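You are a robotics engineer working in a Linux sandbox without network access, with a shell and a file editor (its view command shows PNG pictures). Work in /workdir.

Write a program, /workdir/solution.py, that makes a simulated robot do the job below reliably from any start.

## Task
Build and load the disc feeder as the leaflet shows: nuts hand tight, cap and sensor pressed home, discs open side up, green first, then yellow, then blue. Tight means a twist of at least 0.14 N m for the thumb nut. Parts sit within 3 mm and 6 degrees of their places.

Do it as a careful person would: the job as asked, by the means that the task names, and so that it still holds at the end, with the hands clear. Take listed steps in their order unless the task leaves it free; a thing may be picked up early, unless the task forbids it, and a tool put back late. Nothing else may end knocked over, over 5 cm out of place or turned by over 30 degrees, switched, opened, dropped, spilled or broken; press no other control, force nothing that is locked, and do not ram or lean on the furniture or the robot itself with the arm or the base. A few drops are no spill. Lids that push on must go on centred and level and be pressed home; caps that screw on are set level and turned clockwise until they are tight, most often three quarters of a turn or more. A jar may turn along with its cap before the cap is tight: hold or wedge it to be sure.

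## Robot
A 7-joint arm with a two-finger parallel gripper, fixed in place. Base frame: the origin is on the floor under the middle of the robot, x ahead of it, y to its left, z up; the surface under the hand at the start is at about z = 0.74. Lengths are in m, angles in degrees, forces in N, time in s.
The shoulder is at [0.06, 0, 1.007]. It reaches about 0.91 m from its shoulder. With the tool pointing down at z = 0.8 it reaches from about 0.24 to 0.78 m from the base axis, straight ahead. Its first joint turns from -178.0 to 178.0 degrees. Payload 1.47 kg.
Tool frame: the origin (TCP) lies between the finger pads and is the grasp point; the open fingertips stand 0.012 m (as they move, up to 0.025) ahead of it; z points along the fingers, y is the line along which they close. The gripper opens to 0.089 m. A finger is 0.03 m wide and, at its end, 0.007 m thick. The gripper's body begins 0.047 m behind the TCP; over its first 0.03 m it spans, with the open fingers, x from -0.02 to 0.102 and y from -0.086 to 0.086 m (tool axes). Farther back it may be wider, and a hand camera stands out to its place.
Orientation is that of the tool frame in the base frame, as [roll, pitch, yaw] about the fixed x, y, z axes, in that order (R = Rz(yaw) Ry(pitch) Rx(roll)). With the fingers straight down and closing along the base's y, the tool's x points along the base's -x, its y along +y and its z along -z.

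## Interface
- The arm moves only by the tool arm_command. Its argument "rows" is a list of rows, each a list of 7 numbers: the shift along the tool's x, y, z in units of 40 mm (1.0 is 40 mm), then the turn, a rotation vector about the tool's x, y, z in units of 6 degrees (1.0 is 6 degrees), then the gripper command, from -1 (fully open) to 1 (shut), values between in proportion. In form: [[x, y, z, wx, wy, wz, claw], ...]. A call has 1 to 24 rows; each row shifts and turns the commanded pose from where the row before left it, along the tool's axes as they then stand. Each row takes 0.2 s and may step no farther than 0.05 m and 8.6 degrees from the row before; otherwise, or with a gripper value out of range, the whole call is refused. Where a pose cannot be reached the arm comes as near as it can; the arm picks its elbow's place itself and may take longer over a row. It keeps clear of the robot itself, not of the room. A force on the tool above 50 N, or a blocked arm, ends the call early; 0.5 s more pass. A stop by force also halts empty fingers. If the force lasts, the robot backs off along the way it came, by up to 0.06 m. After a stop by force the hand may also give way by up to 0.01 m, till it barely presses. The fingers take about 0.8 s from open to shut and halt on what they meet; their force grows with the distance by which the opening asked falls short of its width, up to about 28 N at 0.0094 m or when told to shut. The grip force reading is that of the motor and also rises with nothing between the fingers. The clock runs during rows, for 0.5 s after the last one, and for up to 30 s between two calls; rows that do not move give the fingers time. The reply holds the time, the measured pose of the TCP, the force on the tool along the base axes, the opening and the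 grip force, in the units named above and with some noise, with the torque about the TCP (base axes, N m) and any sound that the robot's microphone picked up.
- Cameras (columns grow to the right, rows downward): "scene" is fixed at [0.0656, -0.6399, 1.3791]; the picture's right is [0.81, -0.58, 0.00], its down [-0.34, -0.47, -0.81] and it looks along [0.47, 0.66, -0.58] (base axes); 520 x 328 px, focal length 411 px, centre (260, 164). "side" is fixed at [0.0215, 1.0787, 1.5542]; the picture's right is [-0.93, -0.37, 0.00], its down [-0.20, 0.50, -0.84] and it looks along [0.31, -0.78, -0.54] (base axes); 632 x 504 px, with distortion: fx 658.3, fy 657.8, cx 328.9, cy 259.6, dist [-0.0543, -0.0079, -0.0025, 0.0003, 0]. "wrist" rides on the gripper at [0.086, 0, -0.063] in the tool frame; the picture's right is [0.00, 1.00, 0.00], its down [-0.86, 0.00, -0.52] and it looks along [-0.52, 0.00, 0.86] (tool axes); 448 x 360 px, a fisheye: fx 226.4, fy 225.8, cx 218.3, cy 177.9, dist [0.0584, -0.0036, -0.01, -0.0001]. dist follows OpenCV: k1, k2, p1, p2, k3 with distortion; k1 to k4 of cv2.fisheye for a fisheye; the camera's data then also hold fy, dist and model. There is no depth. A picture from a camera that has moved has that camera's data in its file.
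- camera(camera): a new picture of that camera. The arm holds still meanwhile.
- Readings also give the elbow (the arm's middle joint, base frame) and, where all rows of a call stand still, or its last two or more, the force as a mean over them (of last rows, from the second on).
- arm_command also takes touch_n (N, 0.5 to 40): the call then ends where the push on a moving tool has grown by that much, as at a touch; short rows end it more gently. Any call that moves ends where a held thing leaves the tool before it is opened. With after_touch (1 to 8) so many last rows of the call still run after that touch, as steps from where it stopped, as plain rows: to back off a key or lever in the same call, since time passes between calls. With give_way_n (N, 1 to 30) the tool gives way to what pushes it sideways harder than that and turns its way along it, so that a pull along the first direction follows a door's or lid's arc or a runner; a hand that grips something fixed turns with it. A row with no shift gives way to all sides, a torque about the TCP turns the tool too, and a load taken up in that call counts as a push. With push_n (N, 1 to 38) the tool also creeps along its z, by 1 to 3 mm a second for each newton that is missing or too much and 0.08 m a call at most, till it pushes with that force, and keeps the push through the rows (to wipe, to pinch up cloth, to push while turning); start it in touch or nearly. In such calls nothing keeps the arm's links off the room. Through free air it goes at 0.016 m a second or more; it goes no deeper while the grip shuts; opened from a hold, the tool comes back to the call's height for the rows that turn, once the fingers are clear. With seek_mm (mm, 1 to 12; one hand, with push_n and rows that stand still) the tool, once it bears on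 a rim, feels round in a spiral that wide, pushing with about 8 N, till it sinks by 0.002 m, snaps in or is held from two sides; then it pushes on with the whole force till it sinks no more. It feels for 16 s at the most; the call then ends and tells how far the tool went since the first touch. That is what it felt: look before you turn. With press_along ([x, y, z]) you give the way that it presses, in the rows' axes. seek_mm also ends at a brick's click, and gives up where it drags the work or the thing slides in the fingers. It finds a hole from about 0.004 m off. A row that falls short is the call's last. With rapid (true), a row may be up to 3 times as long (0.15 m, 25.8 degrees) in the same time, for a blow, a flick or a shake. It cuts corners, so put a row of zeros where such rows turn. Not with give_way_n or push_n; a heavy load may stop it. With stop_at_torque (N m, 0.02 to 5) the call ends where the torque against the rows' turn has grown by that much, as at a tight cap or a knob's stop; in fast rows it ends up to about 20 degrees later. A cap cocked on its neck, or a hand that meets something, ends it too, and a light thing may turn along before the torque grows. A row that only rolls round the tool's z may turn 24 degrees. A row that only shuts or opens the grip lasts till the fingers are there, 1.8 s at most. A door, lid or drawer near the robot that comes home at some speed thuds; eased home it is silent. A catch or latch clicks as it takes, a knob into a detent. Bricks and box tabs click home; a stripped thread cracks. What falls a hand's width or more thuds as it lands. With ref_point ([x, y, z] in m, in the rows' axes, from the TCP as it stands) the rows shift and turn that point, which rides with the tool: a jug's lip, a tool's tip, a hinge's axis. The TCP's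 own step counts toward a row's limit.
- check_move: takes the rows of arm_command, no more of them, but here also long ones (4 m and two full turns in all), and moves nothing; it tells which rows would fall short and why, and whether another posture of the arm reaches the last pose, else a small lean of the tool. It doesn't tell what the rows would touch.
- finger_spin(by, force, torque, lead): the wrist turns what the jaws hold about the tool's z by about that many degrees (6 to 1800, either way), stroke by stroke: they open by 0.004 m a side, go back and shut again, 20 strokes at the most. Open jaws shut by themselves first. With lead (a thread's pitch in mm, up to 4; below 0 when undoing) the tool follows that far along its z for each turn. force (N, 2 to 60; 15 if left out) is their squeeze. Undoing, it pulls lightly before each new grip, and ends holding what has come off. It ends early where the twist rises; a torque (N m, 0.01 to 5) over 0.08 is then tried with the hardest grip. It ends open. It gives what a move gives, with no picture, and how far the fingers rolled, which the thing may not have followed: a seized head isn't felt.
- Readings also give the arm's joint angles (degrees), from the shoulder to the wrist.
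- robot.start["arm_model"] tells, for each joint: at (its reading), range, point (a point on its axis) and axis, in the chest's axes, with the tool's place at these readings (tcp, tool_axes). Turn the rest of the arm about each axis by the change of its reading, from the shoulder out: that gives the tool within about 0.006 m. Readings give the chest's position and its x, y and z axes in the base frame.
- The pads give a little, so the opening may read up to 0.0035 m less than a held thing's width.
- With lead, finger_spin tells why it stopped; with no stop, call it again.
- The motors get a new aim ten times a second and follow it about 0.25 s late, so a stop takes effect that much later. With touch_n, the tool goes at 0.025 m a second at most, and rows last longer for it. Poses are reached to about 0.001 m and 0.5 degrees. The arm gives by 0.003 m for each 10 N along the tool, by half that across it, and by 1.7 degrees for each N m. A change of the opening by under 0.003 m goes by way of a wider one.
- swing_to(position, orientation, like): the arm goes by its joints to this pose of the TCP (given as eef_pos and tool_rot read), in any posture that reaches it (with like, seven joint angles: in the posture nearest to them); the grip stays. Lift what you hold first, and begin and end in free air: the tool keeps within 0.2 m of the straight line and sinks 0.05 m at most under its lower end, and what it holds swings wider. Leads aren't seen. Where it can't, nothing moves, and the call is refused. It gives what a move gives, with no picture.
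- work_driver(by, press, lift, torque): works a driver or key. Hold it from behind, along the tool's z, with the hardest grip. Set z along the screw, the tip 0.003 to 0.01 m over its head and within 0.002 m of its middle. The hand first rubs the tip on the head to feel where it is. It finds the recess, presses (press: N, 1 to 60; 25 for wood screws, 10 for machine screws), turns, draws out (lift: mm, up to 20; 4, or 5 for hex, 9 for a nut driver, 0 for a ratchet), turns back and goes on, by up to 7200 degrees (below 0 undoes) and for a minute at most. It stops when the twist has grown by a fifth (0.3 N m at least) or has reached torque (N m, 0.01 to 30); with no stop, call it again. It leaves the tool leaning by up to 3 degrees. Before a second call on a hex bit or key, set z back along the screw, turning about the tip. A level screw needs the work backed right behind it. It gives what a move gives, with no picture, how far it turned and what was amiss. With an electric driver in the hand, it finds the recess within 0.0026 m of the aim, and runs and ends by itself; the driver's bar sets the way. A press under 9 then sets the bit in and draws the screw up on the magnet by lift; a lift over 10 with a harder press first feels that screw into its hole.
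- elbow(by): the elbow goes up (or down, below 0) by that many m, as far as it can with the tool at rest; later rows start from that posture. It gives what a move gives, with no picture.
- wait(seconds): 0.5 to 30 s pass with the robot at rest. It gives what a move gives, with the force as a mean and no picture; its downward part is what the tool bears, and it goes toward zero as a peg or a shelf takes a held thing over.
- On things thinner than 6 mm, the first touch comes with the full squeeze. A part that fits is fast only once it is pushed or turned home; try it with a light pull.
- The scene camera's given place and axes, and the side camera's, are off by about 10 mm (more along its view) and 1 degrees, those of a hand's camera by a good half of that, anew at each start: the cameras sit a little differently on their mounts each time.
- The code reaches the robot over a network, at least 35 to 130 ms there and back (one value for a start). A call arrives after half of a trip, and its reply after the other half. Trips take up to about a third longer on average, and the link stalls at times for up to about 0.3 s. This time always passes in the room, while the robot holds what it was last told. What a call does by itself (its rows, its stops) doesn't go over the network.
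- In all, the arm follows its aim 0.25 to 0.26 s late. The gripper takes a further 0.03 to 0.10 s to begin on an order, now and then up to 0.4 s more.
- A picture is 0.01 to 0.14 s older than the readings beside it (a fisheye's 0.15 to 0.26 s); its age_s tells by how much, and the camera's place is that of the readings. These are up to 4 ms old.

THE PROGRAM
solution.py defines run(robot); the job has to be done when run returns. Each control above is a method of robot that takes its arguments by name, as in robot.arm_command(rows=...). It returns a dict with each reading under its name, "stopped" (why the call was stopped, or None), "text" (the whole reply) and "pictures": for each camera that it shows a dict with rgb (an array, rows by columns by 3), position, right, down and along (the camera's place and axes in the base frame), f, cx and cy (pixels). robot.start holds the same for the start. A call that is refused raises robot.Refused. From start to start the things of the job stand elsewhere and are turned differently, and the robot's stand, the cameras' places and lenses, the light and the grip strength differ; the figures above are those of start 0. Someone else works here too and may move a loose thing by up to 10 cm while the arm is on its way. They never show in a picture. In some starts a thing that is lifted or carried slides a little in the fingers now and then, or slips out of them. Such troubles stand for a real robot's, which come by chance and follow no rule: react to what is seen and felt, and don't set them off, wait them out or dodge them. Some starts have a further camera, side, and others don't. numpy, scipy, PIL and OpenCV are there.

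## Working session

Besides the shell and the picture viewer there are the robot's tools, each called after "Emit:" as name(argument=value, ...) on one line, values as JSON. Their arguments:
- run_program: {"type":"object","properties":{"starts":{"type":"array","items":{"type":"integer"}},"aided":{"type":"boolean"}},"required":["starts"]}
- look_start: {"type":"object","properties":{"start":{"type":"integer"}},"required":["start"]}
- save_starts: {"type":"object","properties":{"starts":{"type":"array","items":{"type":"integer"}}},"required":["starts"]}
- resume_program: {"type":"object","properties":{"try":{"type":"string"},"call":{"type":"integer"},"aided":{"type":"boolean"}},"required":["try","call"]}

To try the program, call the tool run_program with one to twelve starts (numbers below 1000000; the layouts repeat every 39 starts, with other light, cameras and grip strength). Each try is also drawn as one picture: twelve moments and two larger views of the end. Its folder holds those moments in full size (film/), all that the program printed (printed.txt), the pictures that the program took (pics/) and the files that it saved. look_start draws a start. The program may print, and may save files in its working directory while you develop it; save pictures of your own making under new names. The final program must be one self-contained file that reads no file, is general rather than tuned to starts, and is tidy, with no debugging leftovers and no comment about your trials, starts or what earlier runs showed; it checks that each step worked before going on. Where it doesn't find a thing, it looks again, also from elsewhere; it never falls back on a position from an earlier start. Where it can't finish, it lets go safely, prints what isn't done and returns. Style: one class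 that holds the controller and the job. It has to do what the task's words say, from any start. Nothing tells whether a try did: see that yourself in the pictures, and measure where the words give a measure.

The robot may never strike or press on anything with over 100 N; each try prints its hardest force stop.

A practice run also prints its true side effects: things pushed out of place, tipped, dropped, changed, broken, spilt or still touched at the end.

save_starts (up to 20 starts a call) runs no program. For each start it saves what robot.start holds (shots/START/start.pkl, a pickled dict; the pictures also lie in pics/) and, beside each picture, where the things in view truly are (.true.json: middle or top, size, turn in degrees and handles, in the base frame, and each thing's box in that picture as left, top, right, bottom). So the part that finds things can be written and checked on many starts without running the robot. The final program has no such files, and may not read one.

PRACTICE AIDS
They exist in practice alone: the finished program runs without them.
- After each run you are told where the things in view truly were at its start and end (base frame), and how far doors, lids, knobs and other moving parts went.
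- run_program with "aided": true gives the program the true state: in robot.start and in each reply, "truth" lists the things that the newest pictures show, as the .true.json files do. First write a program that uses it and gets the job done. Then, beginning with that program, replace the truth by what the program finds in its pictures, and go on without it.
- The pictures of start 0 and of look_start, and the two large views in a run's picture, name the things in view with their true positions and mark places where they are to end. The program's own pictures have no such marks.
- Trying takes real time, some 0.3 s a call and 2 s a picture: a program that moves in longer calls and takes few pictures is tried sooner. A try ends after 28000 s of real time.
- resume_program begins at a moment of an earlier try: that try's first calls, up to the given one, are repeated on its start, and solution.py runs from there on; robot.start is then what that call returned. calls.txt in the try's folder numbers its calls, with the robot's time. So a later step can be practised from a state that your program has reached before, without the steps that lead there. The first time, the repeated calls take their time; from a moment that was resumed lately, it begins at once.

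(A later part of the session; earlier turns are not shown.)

```bash
cd /workdir && ls && ls dev dev/src && wc -l dev/src/* && cat dev/build.sh
```

```text
dev
pics
runs
shots
solution.py
start0
tmp
dev:
an1.py
ba.py
build.sh
crop.py
data.py
debug.py
ed.py
feed0.py
lib0.py
m_base.py
m_base2.py
m_base3.py
m_base4.py
m_parts.py
meas.py
mont.py
ortho.py
refine.py
replay.py
show.py
sol.py
src
src_013
src_020
stats.py
sum.sh
surv.py
surv_filled.py
t10.py
t11.py
t2.py
t3.py
t4.py
t5.py
t6.py
t7.py
t8.py
t9.py
t_cal.py
t_col.py
t_cyl.py
t_det.py
t_fur.py
t_plan.py
t_surv.py
t_why.py

dev/src:
1_geometry.py
2_shapes.py
3_vision.py
4_search.py
5_plan.py
6_job.py
   84 dev/src/1_geometry.py
  230 dev/src/2_shapes.py
  185 dev/src/3_vision.py
  173 dev/src/4_search.py
  275 dev/src/5_plan.py
  637 dev/src/6_job.py
 1584 total
#!/bin/sh
# build.sh            -> dev/sol.py only
# build.sh dev [drops seed] -> solution.py with logging (drops: python set of part names)
# build.sh final      -> solution.py clean
cd /workdir; cat dev/src/[0-9]_*.py > dev/sol.py
if [ "$1" = dev ]; then sed "s/DROPSET/${2:-set()}/;s/SEED/${3:-0}/" dev/debug.py | cat dev/sol.py - > solution.py; fi
if [ "$1" = final ]; then grep -v 'self\.note(' dev/sol.py > solution.py; fi
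printf '\n\nAssembler.note = lambda self, *w: None\n' >> dev/sol.py
```

```bash
cd /workdir && cat dev/src/1_geometry.py dev/src/2_shapes.py
```

```text
"""Builds and loads the disc feeder.

The hand camera finds the feeder and the parts by laying edge models on its pictures. Each part is
gripped upright, measured in the fingers, fed onto its seat by feel and checked in a picture. A part
that is out of reach or has fallen over is first stood upright on a tray.

Lengths are in mm and angles in degrees. A pose is a 4 x 4 matrix. Every thing has its origin at the
middle of its foot. The feeder's x runs along the channel, from the post toward the sensor.
"""
from functools import lru_cache
from itertools import product
from types import SimpleNamespace

import cv2
import numpy as np
from scipy import fft
from scipy.optimize import least_squares
from scipy.spatial import cKDTree
from scipy.spatial.transform import Rotation


# ---------------------------------------------------------------------------------------------- poses

def frame(shift=(0, 0, 0), turn=(0, 0, 0)):
    """The pose with this origin and this rotation vector."""
    pose = np.eye(4)
    pose[:3, :3] = cv2.Rodrigues(np.radians(np.array(turn, float)))[0]
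    pose[:3, 3] = shift
    return pose


def level(x, y, z, yaw=0.0):
    return frame((x, y, z), (0, 0, yaw))


def inverse(pose):
    return np.linalg.inv(pose)


def apply(pose, points):
    return np.asarray(points, float) @ pose[:3, :3].T + pose[:3, 3]


def turn_of(pose):
    return Rotation.from_matrix(pose[:3, :3]).as_rotvec(degrees=True)


def yaw_of(pose):
    return np.degrees(np.arctan2(pose[1, 0] - pose[0, 1], pose[0, 0] + pose[1, 1]))


def lean_of(pose):
    """How far the pose's z is from straight up."""
    return np.degrees(np.arccos(np.clip(pose[2, 2], -1, 1)))


def righting(direction):
    """The least turn that makes a unit vector point straight up."""
    axis = np.array([direction[1], -direction[0] + 1e-12, 0])
    return frame(turn=axis / np.linalg.norm(axis) * np.degrees(np.arccos(np.clip(direction[2], -1, 1))))


def about(point, change):
    """A change of pose made about a point instead of the origin."""
    return frame(point) @ change @ frame(-np.asarray(point))


def wrap(angle):
    return (angle + 180) % 360 - 180


def distance(a, b):
    """The level distance between two poses."""
    return np.hypot(*(a[:2, 3] - b[:2, 3]))


def raised(pose, height):
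    return frame((0, 0, height)) @ pose


def spread_over(points, count):
    """So many of the points, taken evenly through the list."""
    return points[np.linspace(0, len(points) - 1, count).astype(int)]


# --------------------------------------------------------------------------------------------- shapes

NO_EDGES = np.zeros((0, 6))


def stroke(start, end):
    """Points along a straight edge, each with the edge's direction: rows of six numbers."""
    start, end = np.array(start, float), np.array(end, float)
    length = np.linalg.norm(end - start)
    count = int(np.clip(length / 1.2, 1, 150))
    points = start + (end - start) * (np.arange(count)[:, None] + 0.5) / count
    return np.c_[points, np.tile((end - start) / max(length, 1e-9), (count, 1))]


def loop(corners, z):
    return np.vstack([stroke((*a, z), (*b, z)) for a, b in zip(corners, corners[1:] + corners[:1])])


def circle(x, y, radius, z):
    angle = np.linspace(0, 2 * np.pi, max(16, int(5 * radius)), endpoint=False)
    cos, sin = np.cos(angle), np.sin(angle)
    return np.c_[x + radius * cos, y + radius * sin, z + 0 * cos, -sin, cos, 0 * cos]


def rectangle(x0, x1, y0, y1):
    return [(x0, y0), (x1, y0), (x1, y1), (x0, y1)]


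def moved(pose, edges):
    return np.c_[apply(pose, edges[:, :3]), edges[:, 3:] @ pose[:3, :3].T]


def solid(pose, half, is_round, bore, edges):
    """A box or a cylinder about its own z, perhaps with a bore along that axis."""
    return SimpleNamespace(pose=pose, inward=inverse(pose), half=np.array(half, float), is_round=is_round,
                           bore=bore, edges=edges)


def block(x0, x1, y0, y1, z0, z1, bore=0, outline=None):
    outline = rectangle(x0, x1, y0, y1) if outline is None else outline
    edges = [NO_EDGES] + [stroke((*corner, z0), (*corner, z1)) for corner in outline]
    if outline:
        edges += [loop(outline, z0), loop(outline, z1)]
    return solid(frame(((x0 + x1) / 2, (y0 + y1) / 2, (z0 + z1) / 2)),
                 (abs(x1 - x0) / 2, abs(y1 - y0) / 2, (z1 - z0) / 2), False, bore, np.vstack(edges))


def peg(x, y, radius, z0, z1, bore=0, rims=None):
    """An upright cylinder. Its rims, as (radius, z), are its edges."""
    rims = [(r, z) for r in (radius, bore) if r for z in (z0, z1)] if rims is None else rims
    return solid(frame((x, y, (z0 + z1) / 2)), (radius, radius, (z1 - z0) / 2), True, bore,
                 np.vstack([NO_EDGES] + [circle(x, y, r, z) for r, z in rims]))


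def rod(x0, x1, z, radius):
    return solid(frame(((x0 + x1) / 2, 0, z), (0, 90, 0)), (radius, radius, (x1 - x0) / 2), True, 0, NO_EDGES)


def surface_of(part, spacing):
    """Points all over a solid."""
    cube = np.stack(np.meshgrid(*[np.linspace(-1, 1, int(2 * h / spacing) + 2) for h in part.half]), -1)
    cube = cube[np.abs(cube).max(-1) == 1]
    if part.is_round:
        cube[:, :2] /= np.maximum(np.hypot(cube[:, 0], cube[:, 1]), 1)[:, None]
    points = cube * part.half
    return apply(part.pose, points[np.hypot(points[:, 0], points[:, 1]) >= part.bore])


def blot(pose, inner, outer):
    """A dark patch that faces along the pose's z, with points inside and round it on two ellipses."""
    ring = circle(0, 0, 1, 0)[:, :3]
    return pose, ring * (*inner, 0), ring * (*outer, 0)


def shape(solids, marks=(), blots=(), clear=False, spacing=2.0):
    """A model made of solids. Marks are further edges; a clear thing hides nothing."""
    skin = np.random.default_rng(0).permutation(np.vstack([surface_of(part, spacing) for part in solids]))
    return SimpleNamespace(solids=solids, edges=np.vstack([part.edges for part in solids] + list(marks)),
                           blots=blots, skin=skin, clear=clear, low=skin.min(0), high=skin.max(0),
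                           reach=np.linalg.norm(skin, axis=1).max())


def outline_from(model, eye):
    """The model's edges with the sides of its round solids as they are seen from this point."""
    edges = [model.edges]
    for part in model.solids:
        if part.is_round:
            x, y, _ = apply(part.inward, eye)
            radius, _, half = part.half
            spread = np.arccos(min(radius / max(np.hypot(x, y), 1e-6), 1))
            for angle in np.arctan2(y, x) + np.array([spread, -spread]) if spread else ():
                foot = radius * np.cos(angle), radius * np.sin(angle)
                edges.append(moved(part.pose, stroke((*foot, -half), (*foot, half))))
    return np.vstack(edges)


def hides(model, points, eye, margin=-0.15):
    """Which of the points the model hides from the eye, all in the model's frame."""
    hidden = np.zeros(len(points), bool)
    for part in [] if model.clear else model.solids:
        start = apply(part.inward, points)
        ray = apply(part.inward, eye) - start + 1e-9
        half = part.half + margin
        bounds = np.stack([(-half - start) / ray, (half - start) / ray])
        enter, leave = np.maximum(bounds.min(0).max(1), 0), np.minimum(bounds.max(0).min(1), 1)
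        if part.is_round:
            square = (ray[:, :2] ** 2).sum(1)
            middle = -(start[:, :2] * ray[:, :2]).sum(1) / square
            chord = np.sqrt(np.maximum(middle ** 2 - ((start[:, :2] ** 2).sum(1) - half[0] ** 2) / square, 0))
            enter, leave = np.maximum(enter, middle - chord), np.minimum(leave, middle + chord)
        hit = enter < leave
        if part.bore:
            widest = np.maximum(*[np.hypot(*(start + ray * t[:, None])[:, :2].T) for t in (enter, leave)])
            hit &= widest > part.bore - margin
        hidden |= hit
    return hidden


def gap_to(model, points):
    """The distance from each point to the model, below zero inside it."""
    least = np.full(len(points), np.inf)
    for part in model.solids:
        local = np.abs(apply(part.inward, points))
        radial = np.hypot(local[:, 0], local[:, 1])
        if part.is_round:
            local = np.c_[radial, radial * 0, local[:, 2]]
        beyond = local - part.half
        gap = np.linalg.norm(np.maximum(beyond, 0), axis=1) + np.minimum(beyond.max(1), 0)
        least = np.minimum(least, np.maximum(gap, part.bore - radial) if part.bore else gap)
    return least


def clearance(points, things, limit):
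    """The least distance from the points to the things (model, pose), up to limit."""
    for model, pose in things:
        local = apply(inverse(pose), points)
        local = local[((local > model.low - limit) & (local < model.high + limit)).all(1)]
        if len(local):
            limit = min(limit, gap_to(model, local).min())
    return limit


def skyline(things, floor, margin=0):
    """A function that gives the greatest height within the margin round each point."""
    def cells(points):
        return tuple(np.clip(points[..., axis] / 3 + 400, 0, 799).astype(int) for axis in (0, 1))

    heights = np.full((800, 800), floor, np.float32)
    for model, pose in things:
        points = apply(pose, model.skin)
        np.maximum.at(heights, cells(points), points[:, 2].astype(np.float32))
    heights = cv2.dilate(heights, cv2.getStructuringElement(cv2.MORPH_ELLIPSE, (2 * (margin // 3) + 1,) * 2))
    return lambda points: heights[cells(points)]


POST_X, STUD_X, STUD_Y = -133.9, 57.3, 49.05

FEEDER = shape(
    [block(-148.3, 148.3, -64.5, 64.5, 0, 13.9),
     block(-41.8, -36.1, -28.7, 28.7, 13.9, 21, outline=[]), block(143.3, 149.2, -28.7, 28.7, 13.9, 21, outline=[]),
     peg(POST_X, 0, 6.9, 13.9, 38), peg(POST_X, 0, 4, 38, 54.6),
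     peg(117.2, 46.17, 3.75, 13.9, 21.5), peg(133, 46.17, 2.56, 13.9, 21.5)]
    + [block(x - 6.8, x + 6.8, -11.8, 11.8, 13.9, 29.3) for x in (-113.85, -56.06)]
    + [block(-41.8, 149.2, side * 21.9, side * 28.7, 13.9, 21, outline=[]) for side in (-1, 1)]
    + [block(28.4, 85.7, side * 21.9, side * 62.7, 13.9, 40.4) for side in (-1, 1)]
    + [block(-90, -67, side * 64.5, side * 86, 0, 6, outline=[]) for side in (-1, 1)]
    + [peg(STUD_X, side * STUD_Y, 3, 40.4, 63.8) for side in (-1, 1)],
    [loop(rectangle(-83.8, -14.1, -54.85, -41.2), 14.2)]
    + [loop(wall, z) for wall in (rectangle(-41.8, 149.2, -28.7, 28.7), rectangle(-36.1, 143.3, -21.9, 21.9))
       for z in (13.9, 21)])
PUSHER = shape([block(-33, 33, -20.8, 20.8, 0, 23.5,
                      outline=[(-33, -20.8), (33, -20.8), (33, -12), (29, 0), (33, 12), (33, 20.8), (-33, 20.8)]),
                peg(-19, 0, 3.8, 23.5, 36.5)])
CYLINDER = shape([block(x0, x1, -11.8, 11.8, 0.2, 24.2) for x0, x1 in ((-42.5, -29.8), (15.3, 27.7))]
                 + [block(-48, -42.5, -5, 5, 7.5, 16.4, outline=[]), rod(-29.8, 15.3, 12, 10.5), rod(27.7, 47, 12, 3)]
                 + [peg(x, 0, 9.6, 7.5, 16.4, bore=4.4) for x in (-56.5, 56.5)]
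                 + [peg(x, 0, 4.2, 24.2, 35, rims=[(4.2, 33.4), (4.2, 35), (2.2, 35)]) for x in (-36.3, 21.6)])
BRIDGE = shape([block(-29.1, 29.1, -63, 63, 0, 7, bore=21.4, outline=[]),
                block(-29.1, 29.1, -63, 63, 7, 16, bore=26.8, outline=[])],
               [block(-29.1, 29.1, -63, 63, 0, 16).edges, circle(0, 0, 26.8, 16), circle(0, 0, 21.4, 0)]
               + [circle(0, y, 3.35, z) for y in (-STUD_Y, STUD_Y) for z in (0, 16)])
SENSOR = shape([block(-16, 16, -10, 10, 0, 34)],
               [moved(frame(turn=(90, 0, 0)), loop(rectangle(-10, 10, 11, 25.6), 10)),
                circle(-7.9, 0, 4, 0), circle(7.9, 0, 2.8, 0)],
               [blot(frame((0, -10, 18.3), (90, 0, 0)), (7.5, 5.5), (13.5, 11.5))]
               + [blot(frame((x, 0, 0), (180, 0, 0)), (1.5, 1.5), (6, 6)) for x in (-7.9, 7.9)])
CAP = shape([peg(0, 0, 8, 0, 13, rims=[(4.6, 0), (8, 0), (8, 13)]), peg(0, 0, 6.8, 13, 14.6, rims=[(6.8, 14.6)])],
            blots=[blot(frame(turn=(180, 0, 0)), (2, 2), (6.3, 6.3))])
NUT = shape([peg(0, 0, 10.8, 0, 11.9, bore=3.2)])
TUBE = shape([peg(0, 0, 25.1, 0, 79.7, bore=21.3)], clear=True)
DISC = shape([peg(0, 0, 19.8, 0.5, 24, bore=15.2, rims=[(19.8, 0.5), (19.8, 24), (15.2, 24), (15.2, 4.8)]),
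              peg(0, 0, 15.5, 0.5, 4.8, rims=[])], blots=[blot(frame((0, 0, 24)), (11, 11), (17.5, 17.5))])
LEAFLET = shape([solid(frame((0, side * 47, 132), (side * 20, 0, 0)), (210, 1.5, 141), False, 0, NO_EDGES)
                 for side in (-1, 1)],
                [loop(rectangle(-210, 210, -96.5, 96.5), 0.5)]
                + [stroke((x, y, 0.5), (x, 0, 265)) for x in (-210, 210) for y in (-96.5, 96.5)], spacing=8)
LEAFLET_FOOT = shape([block(-210, 210, 0, 14, -4, 2, outline=[])], [stroke((-210, 0, 2), (210, 0, 2))])


def tray(length, width, height):
    x, y = length / 2, width / 2
    return shape([block(-x, x, -y, y, 0, 4, outline=[])]
                 + [block(side * (x - 5), side * x, -y, y, 0, height, outline=[]) for side in (-1, 1)]
                 + [block(-x, x, side * (y - 5), side * y, 0, height, outline=[]) for side in (-1, 1)],
                 [loop(rectangle(1 - x, x - 1, 1 - y, y - 1), height)])


TRAY, DEEP_TRAY = tray(200, 280, 12), tray(220, 280, 30)


def fingertip(gap):
    """How far the fingertips stand ahead of the TCP."""
    return np.sqrt(57 ** 2 - (gap / 2 - 9) ** 2) - 31.8


@lru_cache(None)
def fingers(gap):
    """The fingers with their links at this opening, in the tool's frame."""
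    tip, inner = fingertip(gap), gap / 2
    return shape([block(-x, x, side * (inner + y0), side * (inner + y1), tip - back, tip - front, outline=[])
                  for side in (-1, 1) for x, y0, y1, front, back in
                  ((15, 0, 7, 0, 38), (15, 0, 12, 12, 45), (17, -4, 19, 38, 70), (15, 19, 42, 58, 88))], spacing=6)


PALM = shape([block(-20, 20, -52, 52, -77, -47), block(-38, 38, -56, 56, -150, -77), block(-54, -38, -22, 22, -125, -77),
              block(68, 104, -19, 19, -85, -47), block(38, 84, -10, 10, -125, -70), peg(0, 0, 48, -295, -150)],
             spacing=14)
FOREARM = shape([rod(-200, 30, 0, 46)], spacing=22)
```

```bash
cd /workdir && cat dev/src/3_vision.py dev/src/4_search.py
```

```text
# --------------------------------------------------------------------------------------------- vision

MOUNT = frame((86.2, 0, -63.5), (0, 0, 90)) @ frame(turn=(-31.15, 0, 0))
MOUNT_SLACK = np.array([6, 6, 6, 0.8, 0.8, 0.8])


def make_view(picture, tool, gap):
    """A picture with what is needed to project into it. A hand camera's pose follows from the tool's."""
    axes = Rotation.from_matrix(np.c_[picture['right'], picture['down'], picture['along']])
    return SimpleNamespace(
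        image=cv2.GaussianBlur(np.asarray(picture['rgb'], np.float32), (0, 0), 0.5), tool=tool, gap=gap,
        pose=frame(1000 * np.array(picture['position']), axes.as_rotvec(degrees=True)),
        focal=np.array([picture['f'], picture.get('fy', picture['f'])]),
        centre=np.array([picture['cx'], picture['cy']]), dist=picture.get('dist', np.zeros(4)),
        fisheye=picture.get('model') == 'fisheye')


def project(view, points):
    """The pixels of points given in the camera's frame, and which of them lie in the picture."""
    radial = np.hypot(points[..., 0], points[..., 1]) + 1e-9
    angle = np.minimum(np.arctan2(radial, points[..., 2]), 1.3)
    ray = angle if view.fisheye else np.tan(angle)
    bend = 0
    for factor in view.dist[3::-1] if view.fisheye else view.dist[1::-1]:
        bend = (bend + float(factor)) * ray * ray
    pixels = points[..., :2] * (ray * (1 + bend) / radial)[..., None] * view.focal + view.centre
    height, width = view.image.shape[:2]
    x, y = pixels[..., 0], pixels[..., 1]
    inside = (x > 3) & (x < width - 4) & (y > 3) & (y < (300 if view.fisheye else height - 4))
    return pixels, inside & (angle < (1.05 if view.fisheye else 0.75))


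def sample(view, pixels):
    grid = pixels.reshape(len(pixels), -1, 2).astype(np.float32)
    return cv2.remap(view.image, grid, None, cv2.INTER_CUBIC).reshape(*pixels.shape[:-1], 3)


def in_sight(view, points, screens):
    """Which points (base frame) are hidden neither by the fingers nor by the screens (model, pose)."""
    eye, seen = view.pose[:3, 3], np.ones(len(points), bool)
    for model, pose in screens + ([] if view.tool is None else [(fingers(round(view.gap)), view.tool)]):
        ray = eye - points
        share = np.clip(((pose[:3, 3] - points) * ray).sum(1) / (ray * ray).sum(1), 0, 1)
        near = seen & (np.linalg.norm(points + ray * share[:, None] - pose[:3, 3], axis=1) < model.reach + 2)
        if near.any():
            back = inverse(pose)
            seen[near] = ~hides(model, apply(back, points[near]), apply(back, eye), margin=1.0)
    return seen


def match_edges(view, model, pose, screens, reach):
    """Looks for the model's visible edges in the picture, up to reach pixels to either side.

    Returns the edge points (camera frame), their normals in the picture, how far along these the edge
    was found, and its sharpness.
    """
    to_camera = inverse(view.pose) @ pose
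    eye = inverse(to_camera)[:3, 3]
    edges = outline_from(model, eye)
    points = apply(to_camera, edges[:, :3])
    pixels, inside = project(view, points)
    along = project(view, points + edges[:, 3:] @ to_camera[:3, :3].T)[0] - pixels
    scale = np.linalg.norm(along, axis=1)
    keep = np.flatnonzero(inside & (scale > 0.25 * view.focal[0] / np.linalg.norm(points, axis=1)))
    keep = keep[~hides(model, edges[keep, :3], eye)]
    keep = keep[in_sight(view, apply(pose, edges[keep, :3]), screens)]
    if len(keep) < 6:
        return None
    points, pixels, along = points[keep], pixels[keep], along[keep] / scale[keep, None]
    normal = along[:, ::-1] * (-1, 1)

    pairs = cKDTree(pixels).query_pairs(3.0, output_type='ndarray')
    pairs = np.vstack([pairs, pairs[:, ::-1]])
    aside = np.abs(((pixels[pairs[:, 1]] - pixels[pairs[:, 0]]) * normal[pairs[:, 0]]).sum(1))
    crowded = np.zeros(len(keep), bool)
    crowded[pairs[(aside > 0.7) & (aside < 2.3), 0]] = True

    steps = np.arange(-reach - 1, reach + 1.01, 0.5)
    grid = (pixels[:, None, None] + normal[:, None, None] * steps[:, None, None]
            + along[:, None, None] * np.array([-1, 0, 1])[:, None])
    strip = sample(view, grid)
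    profile, steps = strip.mean(2), steps[2:-2]
    slope = np.linalg.norm(profile[:, 2:] - profile[:, :-2], axis=2)
    lengthwise = np.linalg.norm(strip[:, 2:-2, 2] - strip[:, 2:-2, 0], axis=2)
    before, here, after = slope[:, :-2], slope[:, 1:-1], slope[:, 2:]
    peaks = np.maximum(here - 0.6 * lengthwise, 0) * ((here > before) & (here >= after))
    best = np.arange(len(keep)), np.argmax(peaks * np.exp(-(steps / reach) ** 2), axis=1)
    bend = np.minimum(before[best] - 2 * here[best] + after[best], -1e-6)
    offset = steps[best[1]] + np.clip(0.25 * (before[best] - after[best]) / bend, -0.5, 0.5)
    length = np.minimum(scale[keep], 1.5)
    contrast = peaks[best] / (6 + 0.1 * np.linalg.norm(profile[:, 2:-2][best], axis=1))
    return SimpleNamespace(points=points, normal=normal, offset=offset, weight=length * np.where(crowded, 0.1, 1),
                           length=length * np.where(crowded, 0.5, 1),
                           sharpness=np.minimum(contrast * (3 if model.clear else 1), 1))


def fit(model, start, views, slack, screens=(), reaches=(4, 2.5, 1.5, 1.5), pivot=None, mount_slack=None):
    """Moves a model from start until its edges lie on those in the views.

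    slack tells how far it may be off along and about the axes of the pivot, or else its own. With
    mount_slack the hand camera's place on the hand is fitted too, and the views are corrected.
    Returns the pose, the share of the visible edges that were found (support), and the length of the
    edges found less that of those missed (merit).
    """
    stiffness = np.diag(1 / np.r_[slack, np.full(6, 1e-4) if mount_slack is None else mount_slack] ** 2)
    cameras = [view.pose for view in views]
    pivot = start if pivot is None else pivot
    change, result = np.zeros(12), SimpleNamespace(pose=start, support=0.0, merit=0.0)
    for reach in reaches:
        rows = []
        for view in views:
            found = match_edges(view, model, result.pose, list(screens), reach)
            if found is None:
                continue
            pixels = project(view, found.points)[0]
            pull = np.stack([((project(view, found.points + 0.1 * axis)[0] - pixels) * found.normal).sum(1) * 10
                             for axis in np.eye(3)], axis=1)
            to_pivot = inverse(frame(result.pose[:3, 3] - start[:3, 3]) @ pivot) @ view.pose
            local = pull @ to_pivot[:3, :3].T
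            slope = np.c_[local, np.radians(np.cross(apply(to_pivot, found.points), local)),
                          -pull, -np.radians(np.cross(found.points, pull))]
            rows.append((slope, found.offset, found.weight, found.length, found.sharpness))
        if not rows:
            return SimpleNamespace(pose=start, support=0.0, merit=0.0)
        slope, offset, weight, length, sharp = map(np.concatenate, zip(*rows))
        step = np.zeros(12)
        for _ in range(8):
            miss = offset - slope @ step
            trust = weight * sharp ** 2 / (1 + (4 * miss / reach) ** 2)
            step = np.linalg.solve(slope.T @ (slope * trust[:, None]) + stiffness,
                                   slope.T @ (trust * offset) - stiffness @ change)
        change += step
        match = np.minimum(2 * sharp, 1) * np.exp(-(miss / 0.7) ** 2)
        result = SimpleNamespace(pose=pivot @ frame(change[:3], change[3:6]) @ inverse(pivot) @ start,
                                 support=np.average(match, weights=weight), merit=(match - 0.3) @ length / len(views))
        if mount_slack is not None:
            for view, camera in zip(views, cameras):
                view.pose = camera @ frame(change[6:9], change[9:])
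    return result


def colours(view, points, screens=()):
    """The log colours of those points (base frame) that the view shows."""
    pixels, inside = project(view, apply(inverse(view.pose), points))
    inside &= in_sight(view, points, list(screens))
    return np.log(np.maximum(sample(view, pixels), 0) + 10)[inside]


def painter(bench, paint):
    """A function that rates log colours by how like the paint they are.

    A paint is a colour relative to the bench's: the mean and spread of (brightness, red - green,
    blue - green) in logarithms.
    """
    if paint is None:
        return None
    mix = np.array([[1 / 3, 1, 0], [1 / 3, -1, -1], [1 / 3, 0, 1]], np.float32)
    mean, spread = np.float32(paint[0] + bench @ mix), np.float32(paint[1])
    return lambda colour: np.exp(-(((colour @ mix - mean) / spread) ** 2).sum(-1))


def likeness(model, pose, views, paint, screens):
    """How like the paint the model's visible surface looks in the views, from 0 to 1."""
    if paint is None:
        return 1.0
    points, seen = model.skin[:200], []
    for view in views:
        facing = points[~hides(model, points, apply(inverse(pose), view.pose[:3, 3]))]
        seen.append(colours(view, apply(pose, facing), screens))
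    seen = np.vstack(seen)
    return float(paint(seen).mean()) if len(seen) else 0.0



def blot_factor(model, pose, views, screens):
    """Over 1 where the model's blots are seen to be dark in the views, and under 1 where they are not."""
    evidence = 0
    for view, (place, *rings) in product(views, model.blots):
        eye = apply(inverse(pose @ place), view.pose[:3, 3])
        inner, outer = (colours(view, apply(pose @ place, ring), screens).max(1) for ring in rings)
        if min(len(inner), len(outer)) > 10:
            facing = np.clip(4 * eye[2] / np.linalg.norm(eye) - 1, 0, 1)
            evidence += facing * np.clip((np.median(outer) - np.median(inner)) / 0.08 - 1.5, -1, 1)
    return np.exp(0.8 * evidence / np.sqrt(len(views)))

def lay_flat(view, plane, grid, screens):
    """The picture as it lies on a level plane: log colours, edge directions and a weight for each cell."""
    camera = inverse(plane) @ view.pose
    points = np.dstack([grid, np.zeros(grid.shape[:2], np.float32)]) - camera[:3, 3].astype(np.float32)
    pixels, inside = project(view, points @ camera[:3, :3].astype(np.float32))
    coarse = apply(plane, (points[::4, ::4] + camera[:3, 3]).reshape(-1, 3))
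    free = in_sight(view, coarse, screens).reshape(points[::4, ::4].shape[:2]).astype(np.uint8)
    inside &= cv2.resize(cv2.erode(free, None), inside.shape[::-1], interpolation=cv2.INTER_NEAREST) > 0
    colour = np.log(cv2.remap(view.image, pixels.astype(np.float32), None, cv2.INTER_LINEAR) + 10)
    slope = (cv2.Sobel(colour, -1, 1, 0) + 1j * cv2.Sobel(colour, -1, 0, 1)) / 8
    return colour, slope, inside * (1e2 * camera[2, 3] / (points ** 2).sum(2)) ** 3


def search(model, height, views, window, size, yaws=(0,), paint=None, screens=(), cell=2.0, count=1):
    """Finds a model that stands on the window's plane, within size of its origin, by its top face.

    The views are laid flat at the height of that face, where they agree on it, and compared with its
    outline and with the paint (a function that rates log colours). Returns the best (score, pose).
    """
    rim = int((np.abs(np.r_[model.low[:2], model.high[:2]]).max() * 1.2 + 12) / cell)
    xs, ys = (cell * np.arange(-int(s / cell) - rim, int(s / cell) + rim + 1, dtype=np.float32) for s in size)
    grid = np.dstack(np.meshgrid(xs, ys))
    faint = 0.012 if model.clear else 0.03
    edge_map, paint_map, total = 0, 0, np.full(grid.shape[:2], 1e-6)
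    for view in views:
        colour, slope, weight = lay_flat(view, window @ frame((0, 0, height)), grid, list(screens))
        edge_map = edge_map + weight * (slope * slope).sum(2) / ((np.abs(slope) ** 2).sum(2) + faint ** 2)
        paint_map = paint_map + weight * (paint(colour) if paint else 0)
        total += weight
    padded = [fft.next_fast_len(n) for n in total.shape]
    edge_map, paint_map = (fft.fft2((m / total).astype(np.complex64), padded) for m in (edge_map, paint_map))

    edges = outline_from(model, np.array([0, 0, 1e4]))
    edges = edges[(np.abs(edges[:, 5]) < 0.1) & (np.abs(edges[:, 2] - height + 2) < 10.5) & (edges[:, 2] > 1)]
    edges = edges[~hides(model, edges[:, :3], np.array([0, 0, 1e4]))]
    spots = np.mgrid[-rim:rim + 0.1:0.5, -rim:rim + 0.1:0.5].reshape(2, -1).T * cell
    depth = gap_to(model, np.c_[spots, np.full(len(spots), 1.2)])
    face, border = spots[depth < -0.6], spots[(depth > 2) & (depth < 7)]

    def correlate(spectrum, points, values, turn):
        place = (points[:, 0] + 1j * points[:, 1]) * turn / cell
        template = np.zeros(padded, np.complex64)
        np.add.at(template, (np.round(place.imag).astype(int), np.round(place.real).astype(int)), values)
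        return fft.ifft2(spectrum * np.conj(fft.fft2(template))).real[rim:len(ys) - rim, rim:len(xs) - rim]

    best, best_yaw = -1.0, 0.0
    for yaw in yaws:
        turn = np.exp(1j * np.radians(yaw))
        score = correlate(edge_map, edges, -((edges[:, 3] + 1j * edges[:, 4]) * turn) ** 2 / len(edges), turn)
        if paint:
            values = np.r_[np.full(len(face), 1 / len(face)), np.full(len(border), -0.7 / len(border))]
            score = np.sqrt(np.maximum(score, 0) * np.maximum(correlate(paint_map, np.r_[face, border], values, turn), 0))
        best, best_yaw = np.maximum(best, score), np.where(score > best, yaw, best_yaw)
    found, grid = [], grid[rim:-rim, rim:-rim]
    for _ in range(count):
        peak = np.unravel_index(best.argmax(), best.shape)
        found.append((float(best[peak]), window @ level(*grid[peak], 0, best_yaw[peak])))
        best[np.linalg.norm(grid - grid[peak], axis=2) < model.high[:2].min() * 1.5] = -1
    return found


def calibrate(views, guess):
    """Finds the feeder in the hand camera's views and corrects that camera's place on the hand.

    Returns the feeder's pose, or None if it isn't near the guess.
    """
    marks = np.array([[x, y, 20] for x in (-140, 140) for y in (-60, 60)])
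    sightings = []
    for view in views:
        score, pose = search(FEEDER, 17, [view], guess, (60, 60), np.arange(-10, 11, 2), cell=2.5)[0]
        if score > 0.35:
            found = fit(FEEDER, pose, [view], (5, 5, 8, 1, 1, 2), reaches=(6, 4, 3, 2, 1.5))
            if found.support > 0.45:
                sightings.append((view, apply(inverse(view.pose) @ found.pose, marks)))
    if len(sightings) < 3:
        return None

    def misses(change):
        feeder, mount = guess @ level(*change[:4]), frame(change[4:7], change[7:])
        return np.concatenate([change[4:] / MOUNT_SLACK] + [
            (project(view, apply(inverse(view.pose @ mount) @ feeder, marks))[0] - project(view, seen)[0]).ravel()
            for view, seen in sightings])

    change = least_squares(misses, np.zeros(10), loss='soft_l1').x
    for view in views:
        view.pose = view.pose @ frame(change[4:7], change[7:])
    found = fit(FEEDER, guess @ level(*change[:4]), views, (5, 5, 5, 0.05, 0.05, 1), reaches=(3, 2, 1.5, 1.5),
                mount_slack=MOUNT_SLACK)
    return found.pose if found.support > 0.4 else None


DIRECTIONS = np.array([d / np.linalg.norm(d) for d in np.array(list(product((-1, -0.41, 0, 0.41, 1), repeat=3)))
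                       if np.abs(d).max() == 1])
TILE, BORDER = 56, 150


def responses(view, model, paint):
    """Maps of a picture: for each of eight directions where such an edge is near, then the paint."""
    colour = np.log(view.image + 10)
    slope = (cv2.Sobel(colour, -1, 1, 0) + 1j * cv2.Sobel(colour, -1, 0, 1)) / 8
    edge = (slope * slope).sum(2) / ((np.abs(slope) ** 2).sum(2) + (0.015 if model.clear else 0.04) ** 2)
    painted = paint(colour) if paint else np.ones(edge.shape, np.float32)
    maps = np.array([np.maximum(-(edge * np.exp(-1j * np.pi * k / 4)).real, 0) ** 2 for k in range(8)], np.float32)
    maps = np.array([cv2.GaussianBlur(cv2.dilate(layer, None), (0, 0), 1.3) for layer in maps])
    maps = (maps - 0.5 * maps.mean(0)) * np.sqrt(cv2.dilate(painted, None, iterations=3))
    return np.pad(np.r_[maps, painted[None]], ((0, 0), (BORDER, BORDER), (BORDER, BORDER))).astype(np.float32)


def aspects(model, middle):
    """Some edge points and some surface points of the model as it is seen from each direction."""
    edges, faces = [], []
    for eye in middle + 260 * DIRECTIONS:
        outline, skin = outline_from(model, eye), model.skin[:300]
        crosswise = np.abs(outline[:, 3:] @ (eye - middle)) < 245
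        edges.append(spread_over(outline[crosswise & ~hides(model, outline[:, :3], eye)], 60))
        faces.append(spread_over(skin[~hides(model, skin, eye)], 24))
    edges = np.array(edges)
    return np.concatenate([edges[..., :3], faces], axis=1) - middle, edges[..., 3:]


def rummager(model, middle, views, paint, ground, screens):
    """A function that searches a tile of the bench for a model that may lie any way up.

    It takes the tile's centre and the directions in the model that may point up. It sets the model
    down on the ground in each such attitude, all over the tile, and returns the best (score, pose).
    """
    maps = [responses(view, model, paint) for view in views]
    points, tangents = aspects(model, middle)
    probes = np.r_[spread_over(model.edges[:, :3], 50), model.skin[:30]] - middle
    probes *= 1 - 2 / np.linalg.norm(probes, axis=1, keepdims=True)
    steps = np.arange(2 - TILE / 2, TILE / 2, 4)
    headings = np.array([level(0, 0, 0, yaw)[:3, :3] for yaw in range(0, 360, 12)])

    def rate(view, layers, turns, middles):
        to_camera, (_, rows, columns) = inverse(view.pose), layers.shape
        typical = np.median(middles, axis=1)
        aspect = np.argmax(np.einsum('oji,oj->oi', turns, view.pose[:3, 3] - typical) @ DIRECTIONS.T, axis=1)
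        cloud = apply(to_camera, typical[:, None] + points[aspect] @ turns.transpose(0, 2, 1))
        pixels = project(view, cloud)[0]
        along = tangents[aspect] @ (to_camera[:3, :3] @ turns).transpose(0, 2, 1)
        along = project(view, cloud[:, :60] + along)[0] - pixels[:, :60]
        layer = np.full(pixels.shape[:2], 8)
        layer[:, :60] = np.round(np.arctan2(along[..., 1], along[..., 0]) * 8 / np.pi) % 8
        pixels = np.round(pixels - project(view, apply(to_camera, typical))[0][:, None])
        offsets = (pixels @ (1, columns) + layer * rows * columns).astype(np.int32)
        origins = (np.round(project(view, apply(to_camera, middles))[0] + BORDER) @ (1, columns)).astype(np.int32)
        values = layers.take(origins[:, :, None] + offsets[:, None], mode='clip')
        return values[..., :60].mean(2) * (0.15 + values[..., 60:].mean(2))

    def rummage(centre, ups, count):
        spots = np.array([(centre[0] + x, centre[1] + y, 0) for x in steps for y in steps])
        marks = spread_over(spots, 12)
        marks[:, 2] = ground(marks) + middle[2]
        shares = [(project(view, apply(inverse(view.pose), marks))[1] & in_sight(view, marks, screens)).mean()
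                  / np.linalg.norm(view.pose[:3, 3] - marks[0]) ** 2 for view in views]
        chosen, found = [k for k in np.argsort(shares)[-4:] if shares[k] > 0.3 * max(shares)], []
        for up in ups if chosen else ():
            turns = headings @ righting(up)[:3, :3]
            feet = probes @ turns.transpose(0, 2, 1)
            middles = np.tile(spots, (len(turns), 1, 1))
            middles[..., 2] = (ground(spots[:, None, :2] + feet[:, None, :, :2]) - feet[:, None, :, 2]).max(2) + 1.5
            score = np.average([rate(views[k], maps[k], turns, middles) for k in chosen], 0,
                               [shares[k] for k in chosen])
            peaks = score.max(1)
            for k in np.flatnonzero((peaks >= np.roll(peaks, 1)) & (peaks > np.roll(peaks, -1) - 1e-9)):
                pose = frame(middles[k, score[k].argmax()])
                pose[:3, :3] = turns[k]
                found.append((float(peaks[k]), pose @ frame(-middle)))
        return sorted(found, key=lambda sighting: -sighting[0])[:count]

    return rummage
```

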